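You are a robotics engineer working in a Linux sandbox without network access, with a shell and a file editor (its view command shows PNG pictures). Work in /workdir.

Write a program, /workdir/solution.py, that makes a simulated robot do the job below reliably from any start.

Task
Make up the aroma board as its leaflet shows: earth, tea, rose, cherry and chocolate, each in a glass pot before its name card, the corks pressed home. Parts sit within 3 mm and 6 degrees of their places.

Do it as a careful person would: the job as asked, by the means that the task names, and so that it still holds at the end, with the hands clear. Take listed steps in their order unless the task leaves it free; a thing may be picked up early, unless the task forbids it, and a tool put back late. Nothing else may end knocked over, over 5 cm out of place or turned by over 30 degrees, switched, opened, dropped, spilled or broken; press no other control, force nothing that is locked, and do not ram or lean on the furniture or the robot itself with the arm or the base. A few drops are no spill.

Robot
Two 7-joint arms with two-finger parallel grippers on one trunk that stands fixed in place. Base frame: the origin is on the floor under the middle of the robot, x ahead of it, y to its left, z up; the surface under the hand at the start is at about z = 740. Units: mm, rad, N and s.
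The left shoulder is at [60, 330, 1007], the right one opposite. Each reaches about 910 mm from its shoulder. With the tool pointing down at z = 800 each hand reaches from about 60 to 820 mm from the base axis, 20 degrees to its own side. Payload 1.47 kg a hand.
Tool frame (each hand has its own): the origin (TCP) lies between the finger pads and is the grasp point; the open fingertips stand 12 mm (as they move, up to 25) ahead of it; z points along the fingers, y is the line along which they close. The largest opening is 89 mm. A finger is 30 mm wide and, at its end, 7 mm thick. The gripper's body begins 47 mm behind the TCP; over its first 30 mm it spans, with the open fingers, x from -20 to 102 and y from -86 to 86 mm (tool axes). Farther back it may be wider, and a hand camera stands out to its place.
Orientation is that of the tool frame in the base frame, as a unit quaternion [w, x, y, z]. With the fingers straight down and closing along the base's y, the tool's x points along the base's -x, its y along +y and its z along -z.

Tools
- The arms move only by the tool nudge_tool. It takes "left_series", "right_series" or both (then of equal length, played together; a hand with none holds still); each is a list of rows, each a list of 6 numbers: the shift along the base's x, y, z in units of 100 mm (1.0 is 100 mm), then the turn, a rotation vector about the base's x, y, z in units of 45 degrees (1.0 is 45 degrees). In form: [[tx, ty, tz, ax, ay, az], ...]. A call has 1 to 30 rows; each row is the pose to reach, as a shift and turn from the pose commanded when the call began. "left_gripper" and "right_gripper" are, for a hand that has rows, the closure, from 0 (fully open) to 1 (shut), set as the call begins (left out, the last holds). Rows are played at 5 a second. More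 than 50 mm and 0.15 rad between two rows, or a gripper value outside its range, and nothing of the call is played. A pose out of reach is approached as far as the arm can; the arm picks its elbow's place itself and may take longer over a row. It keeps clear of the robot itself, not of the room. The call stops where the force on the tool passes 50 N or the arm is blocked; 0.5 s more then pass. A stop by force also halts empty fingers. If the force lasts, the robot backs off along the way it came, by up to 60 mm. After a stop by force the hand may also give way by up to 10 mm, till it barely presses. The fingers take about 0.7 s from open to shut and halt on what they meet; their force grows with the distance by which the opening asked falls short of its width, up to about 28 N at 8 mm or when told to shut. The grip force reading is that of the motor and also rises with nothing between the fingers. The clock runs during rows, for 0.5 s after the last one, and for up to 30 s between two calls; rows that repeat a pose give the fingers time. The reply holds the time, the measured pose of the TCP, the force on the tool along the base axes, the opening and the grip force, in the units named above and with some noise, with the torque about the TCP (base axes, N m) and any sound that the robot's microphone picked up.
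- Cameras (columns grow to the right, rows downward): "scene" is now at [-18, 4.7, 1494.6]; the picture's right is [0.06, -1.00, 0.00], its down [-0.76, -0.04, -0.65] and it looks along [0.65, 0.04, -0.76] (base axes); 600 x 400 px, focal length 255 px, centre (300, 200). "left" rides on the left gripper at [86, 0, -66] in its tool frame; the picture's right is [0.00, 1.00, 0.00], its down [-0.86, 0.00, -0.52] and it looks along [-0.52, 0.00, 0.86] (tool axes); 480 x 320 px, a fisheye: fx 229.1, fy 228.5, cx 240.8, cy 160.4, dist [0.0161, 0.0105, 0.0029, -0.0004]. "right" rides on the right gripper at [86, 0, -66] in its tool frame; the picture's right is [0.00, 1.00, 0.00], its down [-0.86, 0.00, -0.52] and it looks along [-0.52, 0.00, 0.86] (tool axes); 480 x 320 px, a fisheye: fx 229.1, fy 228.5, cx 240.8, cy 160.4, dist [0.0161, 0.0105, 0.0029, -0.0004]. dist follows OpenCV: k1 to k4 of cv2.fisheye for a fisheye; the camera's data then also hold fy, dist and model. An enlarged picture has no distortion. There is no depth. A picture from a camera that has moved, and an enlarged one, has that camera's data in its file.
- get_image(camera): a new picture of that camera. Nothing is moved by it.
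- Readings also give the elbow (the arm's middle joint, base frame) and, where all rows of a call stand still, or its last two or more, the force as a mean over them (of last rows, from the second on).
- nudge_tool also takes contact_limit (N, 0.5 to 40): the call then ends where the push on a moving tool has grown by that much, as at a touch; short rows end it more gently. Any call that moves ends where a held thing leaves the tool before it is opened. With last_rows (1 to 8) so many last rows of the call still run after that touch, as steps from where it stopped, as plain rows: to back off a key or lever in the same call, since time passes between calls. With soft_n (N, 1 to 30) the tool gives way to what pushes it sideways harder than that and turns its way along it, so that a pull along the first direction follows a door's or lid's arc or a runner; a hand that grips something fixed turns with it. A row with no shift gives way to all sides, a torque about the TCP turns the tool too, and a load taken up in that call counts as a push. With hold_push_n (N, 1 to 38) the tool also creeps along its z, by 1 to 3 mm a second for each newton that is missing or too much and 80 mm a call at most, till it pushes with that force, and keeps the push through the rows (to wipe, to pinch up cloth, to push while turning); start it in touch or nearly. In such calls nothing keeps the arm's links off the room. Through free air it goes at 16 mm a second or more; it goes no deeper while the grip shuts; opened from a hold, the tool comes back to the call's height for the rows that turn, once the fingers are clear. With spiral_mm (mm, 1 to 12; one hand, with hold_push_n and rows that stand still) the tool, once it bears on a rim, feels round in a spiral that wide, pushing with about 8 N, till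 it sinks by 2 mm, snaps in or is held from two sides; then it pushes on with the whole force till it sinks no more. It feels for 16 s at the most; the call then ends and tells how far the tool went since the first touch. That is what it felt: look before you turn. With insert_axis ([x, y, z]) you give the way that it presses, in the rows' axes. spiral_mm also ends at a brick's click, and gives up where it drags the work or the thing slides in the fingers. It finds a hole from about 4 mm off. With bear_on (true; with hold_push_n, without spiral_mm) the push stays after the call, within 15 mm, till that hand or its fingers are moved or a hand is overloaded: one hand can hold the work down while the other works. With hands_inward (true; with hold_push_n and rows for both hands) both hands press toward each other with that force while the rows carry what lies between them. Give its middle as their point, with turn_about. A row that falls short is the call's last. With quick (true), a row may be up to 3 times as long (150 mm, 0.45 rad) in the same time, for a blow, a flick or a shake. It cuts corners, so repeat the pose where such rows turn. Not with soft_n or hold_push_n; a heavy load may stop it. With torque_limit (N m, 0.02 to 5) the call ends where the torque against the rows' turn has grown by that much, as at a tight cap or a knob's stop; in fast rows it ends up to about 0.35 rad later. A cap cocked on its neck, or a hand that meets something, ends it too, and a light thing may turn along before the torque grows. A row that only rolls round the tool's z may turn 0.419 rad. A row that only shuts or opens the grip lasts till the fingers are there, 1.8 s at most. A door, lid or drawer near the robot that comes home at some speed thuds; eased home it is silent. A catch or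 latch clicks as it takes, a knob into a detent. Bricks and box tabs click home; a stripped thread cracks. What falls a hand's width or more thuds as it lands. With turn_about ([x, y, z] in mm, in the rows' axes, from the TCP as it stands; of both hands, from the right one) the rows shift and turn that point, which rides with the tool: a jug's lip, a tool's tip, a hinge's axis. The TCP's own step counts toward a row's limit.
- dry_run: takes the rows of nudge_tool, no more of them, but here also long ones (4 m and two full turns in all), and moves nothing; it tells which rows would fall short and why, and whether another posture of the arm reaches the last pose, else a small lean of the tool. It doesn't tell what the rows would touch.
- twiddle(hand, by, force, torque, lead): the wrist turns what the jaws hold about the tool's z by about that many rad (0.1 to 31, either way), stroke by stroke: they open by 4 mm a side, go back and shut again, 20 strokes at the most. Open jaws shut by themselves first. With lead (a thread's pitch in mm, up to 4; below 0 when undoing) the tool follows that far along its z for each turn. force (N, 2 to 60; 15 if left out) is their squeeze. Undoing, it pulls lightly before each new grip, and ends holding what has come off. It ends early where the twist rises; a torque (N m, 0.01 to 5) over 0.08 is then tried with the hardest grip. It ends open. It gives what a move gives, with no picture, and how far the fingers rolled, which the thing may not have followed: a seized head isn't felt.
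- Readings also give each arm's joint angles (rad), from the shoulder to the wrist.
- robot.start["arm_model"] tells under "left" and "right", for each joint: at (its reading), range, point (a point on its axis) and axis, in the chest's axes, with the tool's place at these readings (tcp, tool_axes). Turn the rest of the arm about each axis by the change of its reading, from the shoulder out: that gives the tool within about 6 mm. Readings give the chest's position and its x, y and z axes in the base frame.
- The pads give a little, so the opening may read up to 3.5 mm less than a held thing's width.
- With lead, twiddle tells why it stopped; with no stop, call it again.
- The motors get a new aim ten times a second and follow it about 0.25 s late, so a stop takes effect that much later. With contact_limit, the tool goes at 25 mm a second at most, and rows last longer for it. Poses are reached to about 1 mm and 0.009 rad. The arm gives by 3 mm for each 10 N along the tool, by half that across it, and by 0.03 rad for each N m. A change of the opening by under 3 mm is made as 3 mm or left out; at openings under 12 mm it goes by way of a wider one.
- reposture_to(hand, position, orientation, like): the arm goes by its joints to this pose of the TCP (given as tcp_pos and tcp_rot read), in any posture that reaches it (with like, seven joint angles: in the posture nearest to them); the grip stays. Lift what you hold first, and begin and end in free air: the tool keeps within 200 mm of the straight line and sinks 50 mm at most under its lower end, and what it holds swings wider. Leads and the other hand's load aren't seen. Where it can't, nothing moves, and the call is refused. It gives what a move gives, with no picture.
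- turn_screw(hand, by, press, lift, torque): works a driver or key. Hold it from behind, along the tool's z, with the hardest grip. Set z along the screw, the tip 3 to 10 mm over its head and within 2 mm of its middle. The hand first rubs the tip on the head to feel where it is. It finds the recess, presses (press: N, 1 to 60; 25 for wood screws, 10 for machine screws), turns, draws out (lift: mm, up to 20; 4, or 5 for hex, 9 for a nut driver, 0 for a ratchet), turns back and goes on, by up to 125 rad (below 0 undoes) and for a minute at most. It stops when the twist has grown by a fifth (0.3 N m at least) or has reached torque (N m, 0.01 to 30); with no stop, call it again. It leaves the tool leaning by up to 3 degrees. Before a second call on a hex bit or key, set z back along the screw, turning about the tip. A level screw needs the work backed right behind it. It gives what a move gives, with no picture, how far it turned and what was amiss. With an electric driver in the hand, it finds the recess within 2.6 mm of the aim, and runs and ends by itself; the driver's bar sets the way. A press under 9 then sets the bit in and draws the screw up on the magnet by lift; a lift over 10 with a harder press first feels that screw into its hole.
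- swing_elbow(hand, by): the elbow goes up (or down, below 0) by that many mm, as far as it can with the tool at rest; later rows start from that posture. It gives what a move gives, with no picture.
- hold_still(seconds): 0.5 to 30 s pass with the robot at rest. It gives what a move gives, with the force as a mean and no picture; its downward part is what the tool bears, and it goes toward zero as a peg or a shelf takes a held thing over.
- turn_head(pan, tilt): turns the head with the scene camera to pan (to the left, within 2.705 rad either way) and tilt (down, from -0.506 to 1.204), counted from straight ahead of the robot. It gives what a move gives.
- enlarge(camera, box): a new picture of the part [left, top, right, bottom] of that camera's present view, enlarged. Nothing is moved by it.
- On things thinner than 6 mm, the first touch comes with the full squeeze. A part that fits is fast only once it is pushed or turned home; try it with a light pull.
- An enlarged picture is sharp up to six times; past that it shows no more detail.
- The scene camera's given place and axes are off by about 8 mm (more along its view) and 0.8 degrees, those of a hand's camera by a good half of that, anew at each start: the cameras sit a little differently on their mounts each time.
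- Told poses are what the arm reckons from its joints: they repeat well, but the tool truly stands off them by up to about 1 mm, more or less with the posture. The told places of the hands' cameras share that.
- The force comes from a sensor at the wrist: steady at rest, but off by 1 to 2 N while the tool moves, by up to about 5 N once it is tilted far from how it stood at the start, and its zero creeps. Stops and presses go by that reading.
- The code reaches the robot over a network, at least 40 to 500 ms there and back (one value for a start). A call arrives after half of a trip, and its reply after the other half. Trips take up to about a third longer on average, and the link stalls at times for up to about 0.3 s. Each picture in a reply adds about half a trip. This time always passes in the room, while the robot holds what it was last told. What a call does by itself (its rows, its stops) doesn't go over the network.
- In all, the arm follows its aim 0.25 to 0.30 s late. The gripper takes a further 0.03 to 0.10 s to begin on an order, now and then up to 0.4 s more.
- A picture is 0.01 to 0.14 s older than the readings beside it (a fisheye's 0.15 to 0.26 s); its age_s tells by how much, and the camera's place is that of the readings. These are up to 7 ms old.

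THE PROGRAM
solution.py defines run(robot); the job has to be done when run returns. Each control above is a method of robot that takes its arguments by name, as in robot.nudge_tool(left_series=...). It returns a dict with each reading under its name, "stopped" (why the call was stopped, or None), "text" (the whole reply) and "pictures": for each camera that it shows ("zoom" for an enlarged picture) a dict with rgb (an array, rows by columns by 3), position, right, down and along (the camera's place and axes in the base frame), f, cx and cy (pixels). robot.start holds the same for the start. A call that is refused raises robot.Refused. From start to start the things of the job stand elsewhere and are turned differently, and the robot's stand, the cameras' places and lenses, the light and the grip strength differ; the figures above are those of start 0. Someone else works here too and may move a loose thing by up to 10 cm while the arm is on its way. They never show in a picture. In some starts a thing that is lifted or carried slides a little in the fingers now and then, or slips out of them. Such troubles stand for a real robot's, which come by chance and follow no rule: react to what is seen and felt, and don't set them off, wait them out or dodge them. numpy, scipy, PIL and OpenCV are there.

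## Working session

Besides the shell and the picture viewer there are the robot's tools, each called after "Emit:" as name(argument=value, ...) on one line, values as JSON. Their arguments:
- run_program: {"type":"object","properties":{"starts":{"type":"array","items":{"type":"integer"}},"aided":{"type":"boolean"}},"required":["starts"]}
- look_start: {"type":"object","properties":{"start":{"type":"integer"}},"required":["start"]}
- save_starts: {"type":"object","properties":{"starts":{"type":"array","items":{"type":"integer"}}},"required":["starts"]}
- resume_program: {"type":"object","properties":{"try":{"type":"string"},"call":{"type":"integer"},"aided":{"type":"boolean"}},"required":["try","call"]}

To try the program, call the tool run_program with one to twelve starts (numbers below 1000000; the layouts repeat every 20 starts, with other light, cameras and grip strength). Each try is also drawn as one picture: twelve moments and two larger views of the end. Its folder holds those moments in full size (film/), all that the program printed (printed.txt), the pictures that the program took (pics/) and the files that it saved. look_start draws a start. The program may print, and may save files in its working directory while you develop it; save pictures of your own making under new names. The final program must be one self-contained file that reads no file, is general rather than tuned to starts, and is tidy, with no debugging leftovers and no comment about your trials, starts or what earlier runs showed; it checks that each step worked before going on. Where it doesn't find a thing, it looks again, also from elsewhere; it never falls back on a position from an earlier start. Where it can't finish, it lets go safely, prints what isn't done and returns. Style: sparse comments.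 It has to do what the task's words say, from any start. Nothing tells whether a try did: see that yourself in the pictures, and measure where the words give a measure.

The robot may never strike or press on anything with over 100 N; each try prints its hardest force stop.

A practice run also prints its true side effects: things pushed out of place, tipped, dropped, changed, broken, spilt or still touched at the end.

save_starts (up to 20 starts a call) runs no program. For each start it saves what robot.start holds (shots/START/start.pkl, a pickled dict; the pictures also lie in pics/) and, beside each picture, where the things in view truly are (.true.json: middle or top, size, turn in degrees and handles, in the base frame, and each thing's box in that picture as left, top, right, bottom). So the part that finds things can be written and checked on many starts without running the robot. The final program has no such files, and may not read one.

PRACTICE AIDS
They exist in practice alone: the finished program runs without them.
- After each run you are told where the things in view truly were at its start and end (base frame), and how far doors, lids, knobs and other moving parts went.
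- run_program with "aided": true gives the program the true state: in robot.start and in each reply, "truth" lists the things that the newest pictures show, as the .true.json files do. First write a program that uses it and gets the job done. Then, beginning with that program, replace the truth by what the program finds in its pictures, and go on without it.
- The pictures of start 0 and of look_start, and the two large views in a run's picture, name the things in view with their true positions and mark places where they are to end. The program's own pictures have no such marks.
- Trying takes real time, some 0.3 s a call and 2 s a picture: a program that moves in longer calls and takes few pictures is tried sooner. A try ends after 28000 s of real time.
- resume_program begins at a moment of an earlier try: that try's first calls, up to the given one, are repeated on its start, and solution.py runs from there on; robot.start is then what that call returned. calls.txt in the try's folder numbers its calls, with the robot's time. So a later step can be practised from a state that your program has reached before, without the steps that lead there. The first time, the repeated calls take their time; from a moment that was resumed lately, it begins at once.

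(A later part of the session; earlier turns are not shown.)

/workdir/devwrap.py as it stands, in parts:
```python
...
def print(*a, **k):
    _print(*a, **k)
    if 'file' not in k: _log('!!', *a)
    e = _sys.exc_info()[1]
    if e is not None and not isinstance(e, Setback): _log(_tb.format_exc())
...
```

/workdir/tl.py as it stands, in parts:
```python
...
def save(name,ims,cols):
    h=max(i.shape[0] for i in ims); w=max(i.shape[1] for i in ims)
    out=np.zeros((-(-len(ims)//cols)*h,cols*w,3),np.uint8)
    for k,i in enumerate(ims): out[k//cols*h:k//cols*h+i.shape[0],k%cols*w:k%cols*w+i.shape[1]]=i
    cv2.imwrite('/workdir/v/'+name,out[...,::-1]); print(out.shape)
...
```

View /workdir/end019a.png

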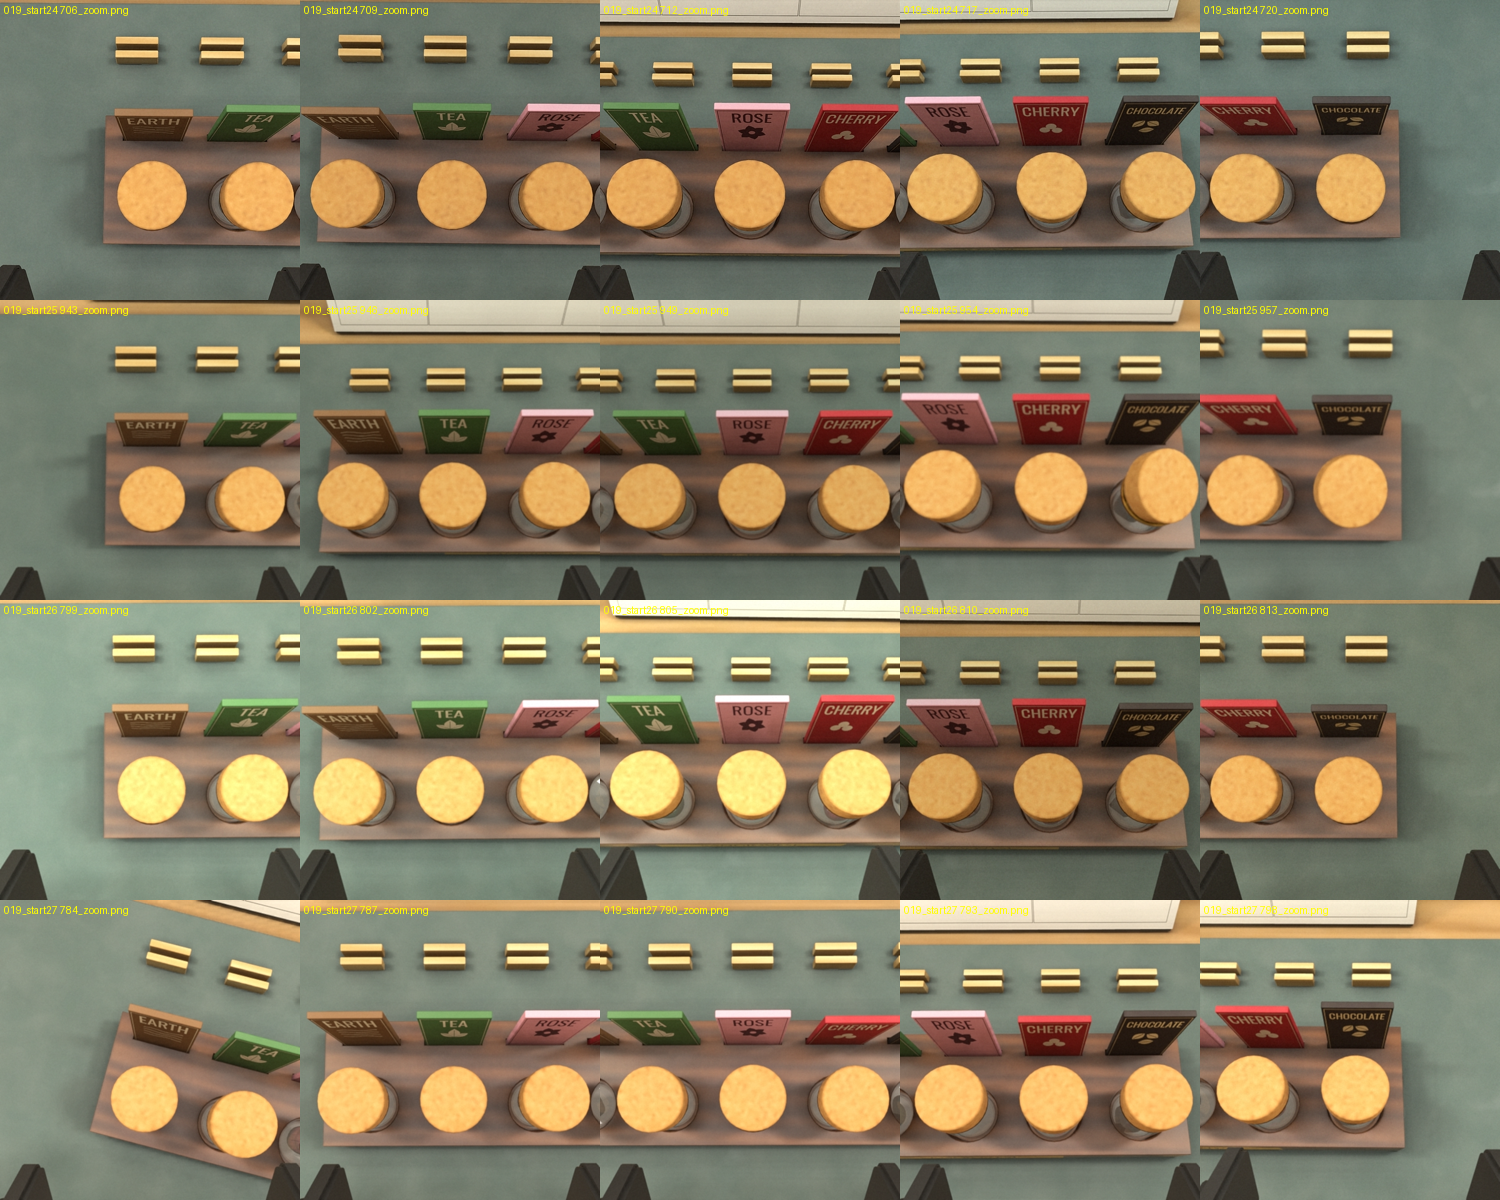

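View /workdir/runs/019_start25/film.png

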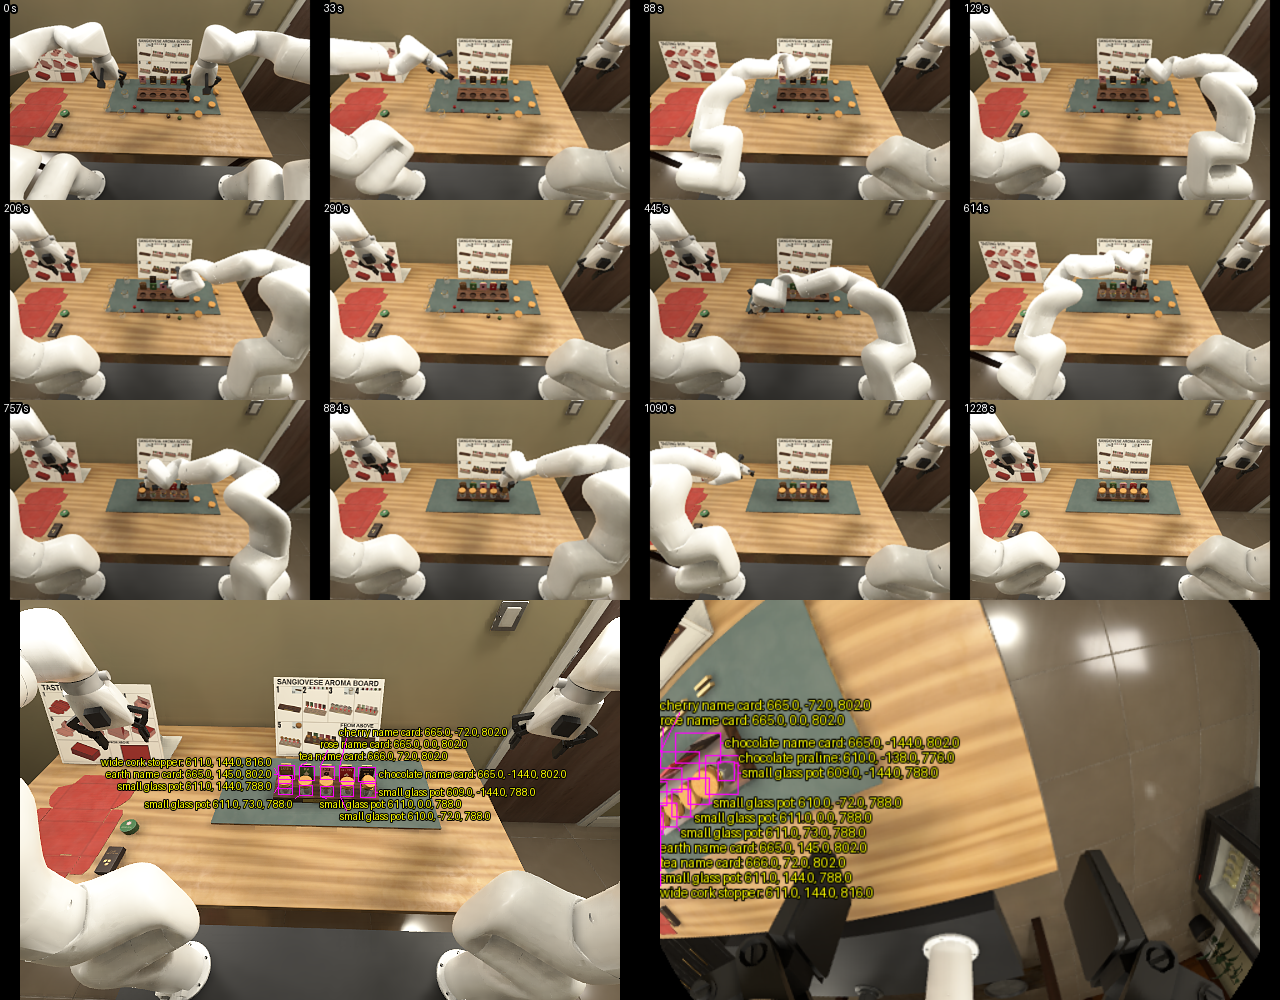

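```bash
cd /workdir && awk '$2>850 && $2<1010' runs/019_start25/calls.txt | tr '\n' ';' | cut -c1-4000; echo; ls runs/019_start25/pics/*_zoom.png | xargs -n1 basename | sort -n | awk -F_ '$1>660' | tr '\n' ' '; sed -n 66,160p src/d_arm.py; cat src/f_job.py
```

```text
630 851.0 s nudge_tool;631 852.2 s nudge_tool;632 853.4 s nudge_tool;633 854.6 s nudge_tool;634 854.7 s dry_run;635 858.1 s nudge_tool;636 858.2 s enlarge;637 858.9 s dry_run;638 864.5 s nudge_tool;639 864.5 s enlarge;640 865.9 s dry_run;641 868.3 s nudge_tool;642 869.3 s nudge_tool;643 871.9 s nudge_tool;644 873.6 s nudge_tool;645 875.2 s nudge_tool;646 875.4 s dry_run;647 876.6 s nudge_tool;648 880.4 s nudge_tool;649 880.5 s enlarge;650 880.8 s dry_run;651 882.4 s nudge_tool;652 883.6 s nudge_tool;653 884.6 s nudge_tool;654 885.6 s nudge_tool;655 886.6 s nudge_tool;656 888.7 s nudge_tool;657 889.7 s nudge_tool;658 889.9 s dry_run;659 890.9 s nudge_tool;660 892.5 s nudge_tool;661 892.5 s enlarge;662 892.9 s dry_run;663 893.9 s nudge_tool;664 895.5 s nudge_tool;665 896.7 s nudge_tool;666 897.7 s nudge_tool;667 900.3 s nudge_tool;668 901.7 s nudge_tool;669 902.9 s nudge_tool;670 903.0 s enlarge;671 903.1 s dry_run;672 904.3 s nudge_tool;673 904.4 s enlarge;674 904.5 s dry_run;675 906.3 s nudge_tool;676 906.4 s enlarge;677 906.6 s dry_run;678 908.6 s nudge_tool;679 910.0 s nudge_tool;680 911.0 s nudge_tool;681 912.4 s nudge_tool;682 913.9 s reposture_to;683 914.0 s dry_run;684 919.4 s nudge_tool;685 919.5 s enlarge;686 919.6 s dry_run;687 921.4 s nudge_tool;688 921.5 s enlarge;689 921.7 s dry_run;690 924.0 s nudge_tool;691 924.1 s enlarge;692 924.3 s dry_run;693 925.7 s nudge_tool;694 925.7 s enlarge;695 925.9 s dry_run;696 927.3 s nudge_tool;697 927.3 s enlarge;698 928.9 s nudge_tool;699 931.5 s reposture_to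;700 931.6 s dry_run;701 935.4 s nudge_tool;702 935.4 s enlarge;703 935.6 s dry_run;704 937.0 s nudge_tool;705 937.1 s enlarge;706 938.4 s nudge_tool;707 940.4 s reposture_to;708 940.4 s enlarge;709 941.6 s enlarge;710 942.6 s enlarge;711 943.5 s enlarge;712 944.8 s enlarge;713 945.7 s enlarge;714 946.6 s enlarge;715 947.8 s enlarge;716 948.7 s enlarge;717 949.6 s enlarge;718 951.7 s enlarge;719 953.7 s enlarge;720 955.8 s dry_run;721 958.1 s nudge_tool;722 958.2 s enlarge;723 959.7 s nudge_tool;724 959.9 s dry_run;725 961.1 s nudge_tool;726 961.2 s enlarge;727 962.0 s dry_run;728 963.8 s nudge_tool;729 963.8 s enlarge;730 964.6 s dry_run;731 966.4 s nudge_tool;732 966.5 s enlarge;733 967.1 s dry_run;734 970.1 s nudge_tool;735 970.2 s enlarge;736 972.2 s nudge_tool;737 974.4 s reposture_to;738 974.4 s enlarge;739 976.7 s enlarge;740 978.7 s enlarge;741 980.6 s enlarge;742 982.7 s enlarge;743 984.6 s enlarge;744 986.6 s dry_run;745 990.8 s nudge_tool;746 990.8 s enlarge;747 991.9 s dry_run;748 995.1 s nudge_tool;749 995.1 s enlarge;750 996.2 s dry_run;751 999.8 s nudge_tool;752 999.8 s enlarge;753 1001.0 s dry_run;754 1004.0 s nudge_tool;755 1004.1 s enlarge;756 1006.0 s nudge_tool;757 1009.0 s reposture_to;758 1009.0 s dry_run;

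668_zoom.png 677_zoom.png 689_zoom.png 692_zoom.png 702_zoom.png 715_zoom.png 724_zoom.png 727_zoom.png 730_zoom.png 739_zoom.png 742_zoom.png 745_zoom.png 748_zoom.png 751_zoom.png 757_zoom.png 760_zoom.png 763_zoom.png 764_zoom.png 765_zoom.png 766_zoom.png 767_zoom.png 768_zoom.png 769_zoom.png 770_zoom.png 771_zoom.png 772_zoom.png 773_zoom.png 774_zoom.png 777_zoom.png 781_zoom.png 784_zoom.png 787_zoom.png 790_zoom.png 793_zoom.png 794_zoom.png 795_zoom.png 796_zoom.png 798_zoom.png 799_zoom.png 802_zoom.png 805_zoom.png 808_zoom.png 811_zoom.png 816_zoom.png 819_zoom.png 824_zoom.png 827_zoom.png 833_zoom.png 838_zoom.png 843_zoom.png 846_zoom.png 849_zoom.png 854_zoom.png 857_zoom.png 858_zoom.png 859_zoom.png 862_zoom.png 867_zoom.png 870_zoom.png 873_zoom.png 876_zoom.png 879_zoom.png 880_zoom.png 881_zoom.png 882_zoom.png 883_zoom.png 884_zoom.png 887_zoom.png 890_zoom.png 893_zoom.png 896_zoom.png 901_zoom.png 905_zoom.png 910_zoom.png 913_zoom.png 918_zoom.png 923_zoom.png 928_zoom.png 931_zoom.png 934_zoom.png 939_zoom.png 943_zoom.png 946_zoom.png 949_zoom.png 954_zoom.png 957_zoom.png 

class Hand:
    def __init__(self, robot, side):
        self.robot, self.side, self.sign = robot, side, 1 if side == 'left' else -1
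        self.shoulder = np.array(robot.start['chest position']) + [60, 330 * self.sign, 0]
        self.home = Pose(np.array([520., 520 * self.sign, 1060]), tool_turn(5, 20 * self.sign))
        self.mount = np.zeros(7)
        self.load, self.snapped = None, False
        self.note(robot.start)
        self.aim = self.pose

    def note(self, reply):
        w, x, y, z = reply[self.side + '_tcp_rot']
        self.pose = Pose(np.array(reply[self.side + '_tcp_pos']), Rotation.from_quat([x, y, z, w]).as_matrix())
        self.force = np.array(reply[self.side + '_wrist_force'])
        self.opening = reply[self.side + '_gripper_width']
        self.squeeze = reply[self.side + '_grasp_force']
        self.joints = np.array(reply[self.side + '_joint angles'])
        self.snapped |= 'snap' in str(reply.get('heard', ''))

    def strain(self, tool):
        """A cost that grows as a pose nears the ends of the arm's reach; infinite beyond them."""
        wrist = tool.p - 247 * tool.R[:, 2]
        v, out = wrist - self.shoulder, tool.p - self.shoulder
        ahead = v @ tool.R[:, 2]
        reach = np.hypot(ahead, length(v - ahead * tool.R[:, 2]) - 76)
        twist = (heading_of(tool.R) - np.degrees(np.arctan2(out[1], out[0])) + 180) % 360 - 180
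        near_trunk = np.hypot(wrist[0], max(abs(wrist[1]) - 250, 0)) < 190
        if not 230 < reach < 634 or abs(twist) > 158 or near_trunk or tool.p[1] * self.sign < -330:
            return np.inf
        return ((reach - 450) / 150) ** 4 + (twist / 70) ** 2

    def twisted(self):
        return (abs(self.joints[[0, 2, 4, 6]]) > [1.7, 1.9, 2.2, 2.6]).any()

    def series(self, poses):
        rows = [np.r_[(p.p - self.aim.p) / 100, rotvec(p.R @ self.aim.R.T) / (np.pi / 4)].tolist() for p in poses]
        return {self.side + '_series': rows}

    def reaches(self, waypoints):
        reply = self.robot.dry_run(**self.series(along([self.aim, *waypoints], 80, 17)[-30:]))
        return 'every row is in reach' in reply

    def play(self, poses, opening=None, **options):
        """Plays rows and keeps track of the commanded pose. Returns why it stopped, or None."""
        if opening is not None:
            options[self.side + '_gripper'] = float(np.clip(1 - opening / FULL_OPENING, 0, 1))
        for i in range(0, len(poses), 30):
            rows = poses[i:i + 30]
            reply = self.robot.nudge_tool(**self.series(rows), **options)
            self.note(reply)
            if reply['stopped']:
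                line = along([self.aim, *rows], .3, .3)
                on_line = min(line, key=lambda p: length(p.p - self.pose.p))
                self.aim = on_line if "row's line" in reply['stopped'] else self.pose
                return reply['stopped']
            self.aim = rows[-1]
        return None

    def arrived(self):
        """Whether the tool is where it was sent. After a stop the commanded pose is only roughly known,
        so what is left over corrects it."""
        there = length(self.pose.p - self.aim.p) < 6 and apart(self.pose, self.aim) < 3
        self.aim = part_way(self.aim, self.pose, .4) if there else self.pose
        return there

    def move(self, goal, opening=None, wary=False):
        """A straight move through free air, which has to arrive. A wary one is slow and stops at a touch."""
        for _ in range(2):
            rows = between(self.aim, goal, 6 if wary else 18 if self.load else 36)
            stopped = self.play(rows + rows[-1:], opening, **({'contact_limit': 4} if wary else {}))
            if self.load and not self.holds():
                raise Setback(f'the {self.load.kind} has slipped out')
            if stopped:
                raise Setback(stopped.split(';')[0])
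            if self.arrived():
                return
        raise Shortfall(f'the {self.side} hand fell short')

    def settle(self, goal):
        """Moves to goal and takes out what the motors leave over."""
        self.move(goal, wary=length(goal.p - self.aim.p) > 5)
        for _ in range(2):
            if length((goal.p - self.pose.p)[:2]) > .7:
                self.move(goal)

    def rise(self, height):
        """Goes straight up to that height, as far as the arm can."""
        if height > self.aim.p[2] + 2:
            rows = between(self.aim, self.aim.shifted((height - self.aim.p[2]) * Z), 18 if self.load else 30)
            self.play(rows + rows[-1:])
            self.arrived()

    def feel(self, by, limit=3., step=4.):


# ---------------------------------------------------------------- keeping track of the table

STEPS = ('card', 'pot', 'aroma', 'cork')


def rim_of(view, thing):
    """The silhouette of a lumpy thing, as points about its middle."""
    points, tangents, style = outline(thing, view.eye)
    normals, offsets, weight, _ = view.measure(points, tangents, style, 4)
    offsets = median_filter(offsets * (weight > .3), 5, mode='wrap')
    return points + normals * offsets[:, None] - thing.p


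def overlap(a, b):
    return length(a.p - b.p) < .7 * (min(a.half[1], 18) + min(b.half[1], 18)) + 4 * (a.kind == b.kind)


class Bench:
    """The robot at the table: what stands where, and how to get about."""

    def __init__(self, robot):
        self.robot = robot
        self.hands = [Hand(robot, 'left'), Hand(robot, 'right')]
        self.head, self.head_mount = None, np.zeros(7)
        self.site = None
        self.loose = []
        self.done = set()  # (kind, index of the seat)
        self.ghosts = []  # what a closer look didn't bear out
        self.upset = {'pot'}  # kinds of which one may lie on its side

    def seat(self, kind, index):
        return seat_of(self.site.board, kind, index)

    def seated(self):
        return [standing(kind, self.seat(kind, i)) for kind, i in sorted(self.done) if kind != 'aroma']

    def room(self, without=None):
        return Room(self.site, [t for t in self.loose if t is not without] + self.seated())

    def vacant(self, kind):
        return [i for i in range(len(NAMES)) if (kind, i) not in self.done]

    def park(self, *hands):
        for hand in hands:
            if length(hand.aim.p - hand.home.p) > 8:
                hand.rise(TABLE_Z + 230)
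                if not hand.reposture(hand.home):
                    hand.move(hand.home)

    def travel(self, hand, goal, opening=None):
        self.park(*(other for other in self.hands if other is not hand))
        room, width = self.room(), opening or hand.opening
        path = route(hand, goal, room, width)
        if (hand.twisted() and not hand.load and apart(goal, hand.aim) > 20) or not hand.reaches(path):
            hand.rise(TABLE_Z + 240)
            if not hand.reposture(goal.shifted(max(TABLE_Z + 240 - goal.p[2], 0) * Z)):
                self.park(hand)
            path = route(hand, goal, room, width)
        for pose in path[:-1]:
            hand.move(pose, opening)
        sinking = length((goal.p - hand.aim.p)[:2]) < 6 and goal.p[2] < hand.aim.p[2] - 2
        hand.move(goal, opening, sinking and bool(hand.load or room.clearance(goal.out(gripper(round(width)))) < 20))

    def view_of(self, hand, at, half, *how):
        """Takes the hand's camera to a vantage on a point and looks at it."""
        tool = vantage(hand, at, self.room(), *how)
        if not tool:
            raise Setback(f'the {hand.side} hand gets no good view')
        try:
            self.travel(hand, tool, FULL_OPENING)
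        except Shortfall:
            if length(hand.pose.p - tool.p) > 50 or apart(hand.pose, tool) > 20:
                raise
        return hand.look(at, half)

    def nearer_hand(self, at):
        return min(self.hands, key=lambda hand: length(at - hand.shoulder))

    def head_view(self, middle, half):
        """The scene camera's picture of a part of the table."""
        pixels = self.head.project(middle + corners([*-half, 0], [*half, 0]))
        size = np.array(self.head.blind.shape[::-1])
        half = size / 2 * min((np.ptp(pixels, axis=0) / size).max(), 1)
        middle = np.clip((pixels.min(0) + pixels.max(0)) / 2, half, size - half)
        box = np.r_[middle - half, middle + half].round().astype(int).tolist()
        return View(self.robot.enlarge(camera='scene', box=box)['pictures']['zoom'], self.head_mount)

    def find_site(self):
        for pan in (None, 0., .5, -.5):
            if pan is not None:
                self.robot.turn_head(pan=pan, tilt=.87)
            self.head = View(self.robot.get_image(camera='scene')['pictures']['scene'], self.head_mount)
            mat = find_mat(self.head)
            if mat:
                site, view = Site(mat), self.head_view(mat.p, MAT_HALF + 20)
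                site.board = find_board(view, site)
                if site.board:
                    self.site = site
                    return view
        raise Setback('the board is nowhere to be seen')

    def calibrate(self, hand):
        """Finds the board and the hand camera's true mounting together, from several sides."""
        board, views = self.site.board, []
        near = np.clip(board.pose.into(hand.shoulder)[1], -2 * PITCH, 2 * PITCH)
        far = near - hand.sign * 2 * PITCH
        for y, lean, heading, distance in ((near, 25, 0, 270), (near, 25, 45, 200), (near, 5, -60, 230),
                                           (far, 35, -30, 200), (far, 55, -15, 270), (near, 35, -75, 200)):
            with suppress(Setback):
                at = board.pose.out(np.array([20, y, 0]))
                views.append(self.view_of(hand, at, 120, distance, lean, heading * hand.sign))
        if len(views) < 3:
            raise Setback(f"the {hand.side} hand can't see the board")
        board = board_near(views[0], board, 25)
        for reach in (12, 5, 2):
            board = fit(views, board, [20, 20, 6, .01, .01, 3], reach, mount=hand.mount)
        if board.support < .45:
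            hand.mount[:] = 0
            raise Setback("the board doesn't fit the hand camera's pictures")
        self.site.board = board

    def align_head(self, view):
        """Corrects the scene camera so that it sees the board where the hands found it."""
        board = self.site.board
        seen = board_near(view, board, 25, [20, 20, 20, .01, .01, 3])
        self.head_mount[:3] += view.pose.R.T @ (board.p - seen.p)
        view.correct(self.head_mount)
        fit([view], board, [.01] * 6, 6, mount=self.head_mount)
        self.head.correct(self.head_mount)
        mat = find_mat(view) or self.site.mat
        mat.pose.p[2] = board.p[2] - BOARD_THICKNESS
        self.site.mat = fit([view], mat, [20, 20, .01, .01, .01, 2], 8)

    def prepare(self):
        self.park(*self.hands)
        view = self.find_site()
        self.loose = self.things_in(view, self.site.mat.p, MAT_HALF + 20)
        for hand in self.hands:
            self.calibrate(hand)
        self.align_head(view)
        self.survey()
        self.site.holders = tuple(t.pose for t in self.loose if t.kind == 'card')

    def things_in(self, view, middle, half, sought=STEPS):
        """The loose things in a picture: those sought in any posture, and what may stand about them."""
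        kinds = [kind for kind in STEPS if self.vacant(kind) and (kind in sought or kind != 'card')]
        for thing in self.seated() + [t for t in self.loose if t.kind not in kinds]:
            view.hide(thing.hull())
        found = find_things(view, self.site, kinds, middle, half, self.upset.intersection(sought))
        return [settled(t) for t in found
                if t.quality > .75 or not any(t.kind == ghost.kind and overlap(t, ghost) for ghost in self.ghosts)]

    def follow_board(self, view):
        """Takes over another place for the board only if the picture clearly shows it there."""
        here = fit([view], self.site.board, [2, 2, 1, .01, .01, .5], 3)
        there = board_near(view, self.site.board, 110)
        if there.support > max(here.support + .15, .5) and length(there.p - self.site.board.p) > 5:
            self.site.board = there

    def survey(self):
        """Takes stock from the head: of each kind, no more things than are still to be placed."""
        self.park(*self.hands)
        found, half = [], np.array([260, 230])
        for y in (0, -360, 360):
            middle = self.site.mat.pose.out(np.array([-50, y, 10]))
            view = self.head_view(middle, half)
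            if y == 0:
                self.follow_board(view)
            found += self.things_in(view, middle, half - [20, 10])
        kept = [replace(t, quality=min(t.quality, max([.62] + [f.quality for f in found if overlap(f, t)])))
                for t in self.loose if t.close]
        for thing in sorted(found, key=lambda t: -t.quality):
            if not any(overlap(thing, other) for other in kept):
                kept.append(thing)
        self.loose = []
        for kind in STEPS:
            things, seats = sorted((t for t in kept if t.kind == kind), key=lambda t: -t.quality), self.vacant(kind)
            self.loose += name_them(things, [NAMES[i] for i in seats]) if kind in TINTS else things[:len(seats)]

    def take_in(self, found):
        """Brings the loose things up to date with what a hand's camera found."""
        for new in found:
            old = [t for t in self.loose if overlap(t, new)]
            if new.quality > max((t.quality - .25 * (t.kind == new.kind) for t in old), default=.55):
                tries = max((t.tries for t in old), key=len, default=())
                self.loose = [t for t in self.loose if t not in old] + [replace(new, close=True, tries=tries)]

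    def scan(self, at, kind, *how):
        """Looks over a part of the table with the nearer hand."""
        with suppress(Setback):
            view = self.view_of(self.nearer_hand(at), at, 150, *how)
            self.take_in(self.things_in(view, at, 170, [kind]))

    def sweep_places(self, near):
        places = [self.site.mat.pose.out(np.array([x, y * side, 10.])) for side in (1, -1) for x, y in (
            (-190, 90), (90, 90), (100, 330), (-150, 330), (-340, 150), (-20, 520), (-260, 520))]
        return sorted(places, key=lambda place: length(place - near))
```

View /workdir/end019b.png

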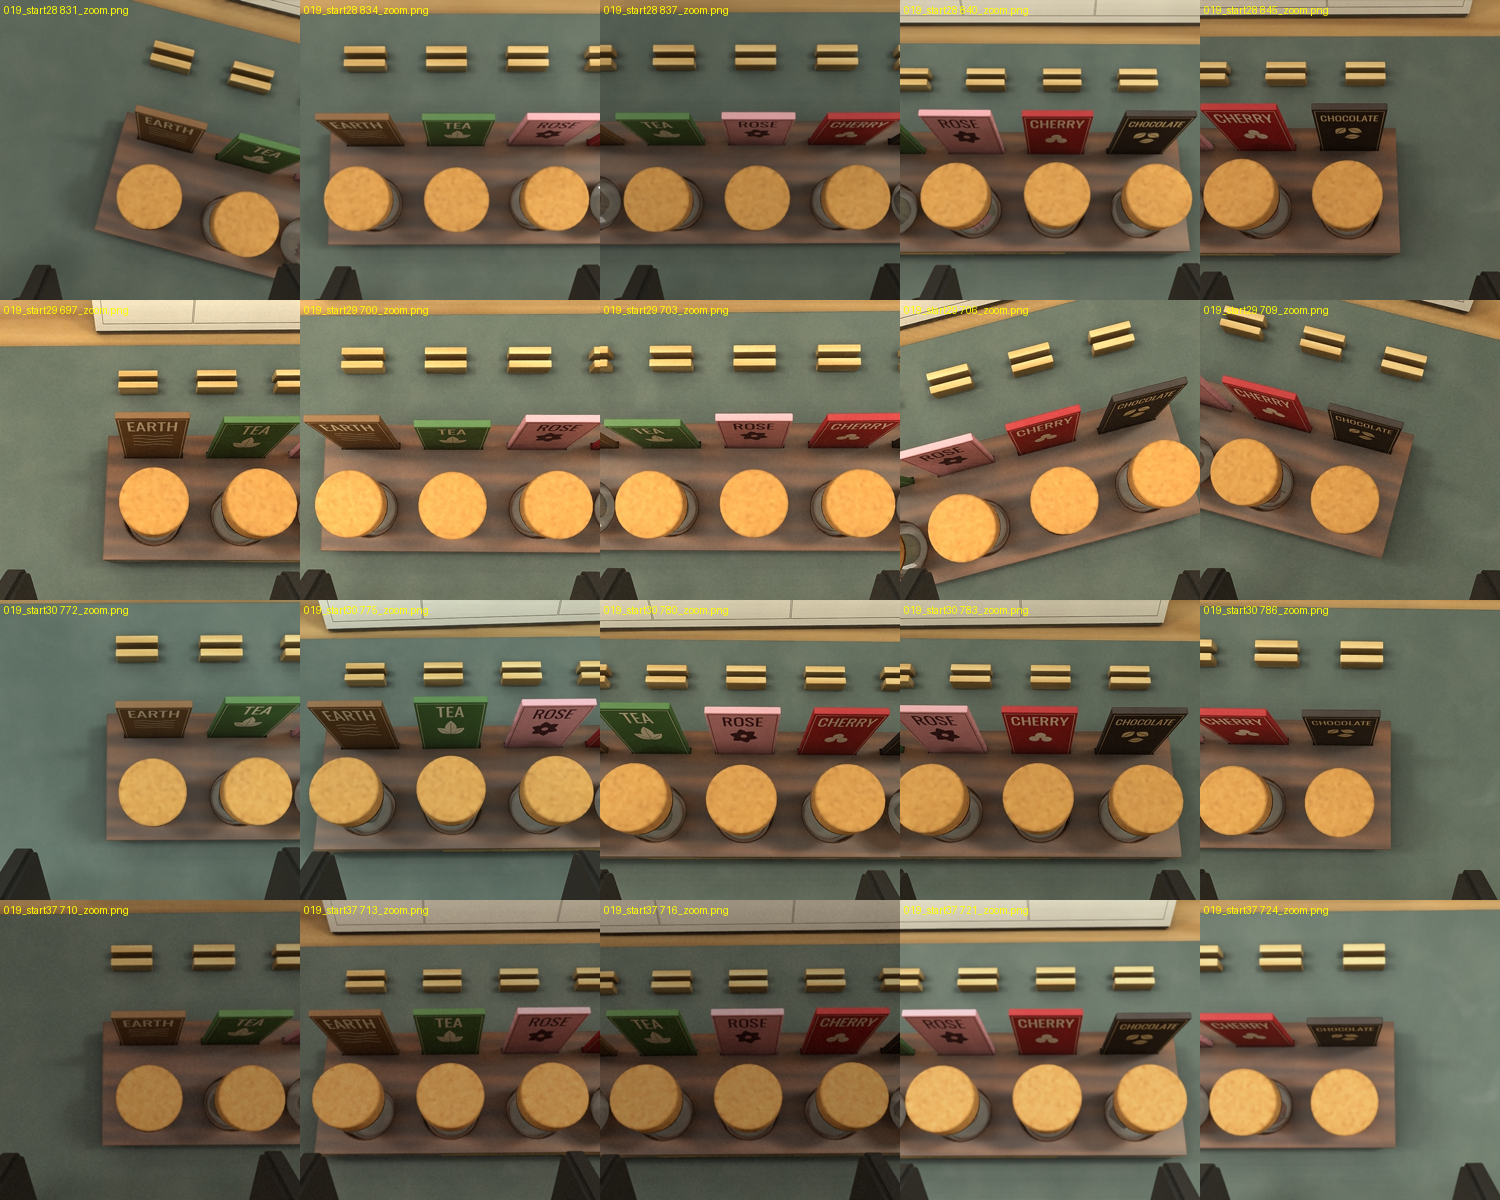

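```bash
cd /workdir && cat > sheet.py <<'E'
import sys
from PIL import Image,ImageDraw
out,run,*ns=sys.argv[1:];S=390;W=4
o=Image.new('RGB',(S*W,S*((len(ns)+W-1)//W)))
for i,n in enumerate(ns):
    im=Image.open(f'runs/{run}/pics/{int(n):03d}_zoom.png').convert('RGB').resize((S,S)); ImageDraw.Draw(im).text((4,4),n,fill=(255,255,0)); o.paste(im,(i%W*S,i//W*S))
o.save(out)
E
python sheet.py s25.png 019_start25 689 692 702 715 724 727 730 739 742 745 748 751; for n in 692 702 715 724 727; do python -c "
import json;d=json.load(open('runs/019_start25/pics/${n}_zoom.json'));print($n,d)"; done
```

```text
692 {'position': [663.1, -307.2, 897.2], 'right': [0.9984, 0.0559, -0.0007], 'down': [0.0454, -0.8044, 0.5924], 'along': [0.0326, -0.5915, -0.8057], 'f': 418.8, 'cx': 241.9, 'cy': 266.2, 'age_s': 0.175}
702 {'position': [613.9, -141.5, 948.6], 'right': [0.2621, -0.9651, 0.0004], 'down': [-0.8988, -0.2439, 0.3642], 'along': [-0.3514, -0.0959, -0.9313], 'f': 304.1, 'cx': 241.7, 'cy': 278.4, 'age_s': 0.163}
715 {'position': [613.8, -141.6, 948.3], 'right': [0.2651, -0.9642, -0.0004], 'down': [-0.8974, -0.2469, 0.3658], 'along': [-0.3528, -0.0967, -0.9307], 'f': 304.1, 'cx': 241.7, 'cy': 278.4, 'age_s': 0.16}
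724 {'position': [670.0, -127.1, 969.5], 'right': [0.2628, -0.9649, 0.0014], 'down': [-0.9152, -0.2488, 0.3171], 'along': [-0.3057, -0.0845, -0.9484], 'f': 472.3, 'cx': 244.6, 'cy': 200.5, 'age_s': 0.168}
727 {'position': [601.7, -145.8, 1016.3], 'right': [0.264, -0.9645, -0.0001], 'down': [-0.9591, -0.2625, 0.106], 'along': [-0.1022, -0.0279, -0.9944], 'f': 455.4, 'cx': 244.7, 'cy': 330.2, 'age_s': 0.159}
```

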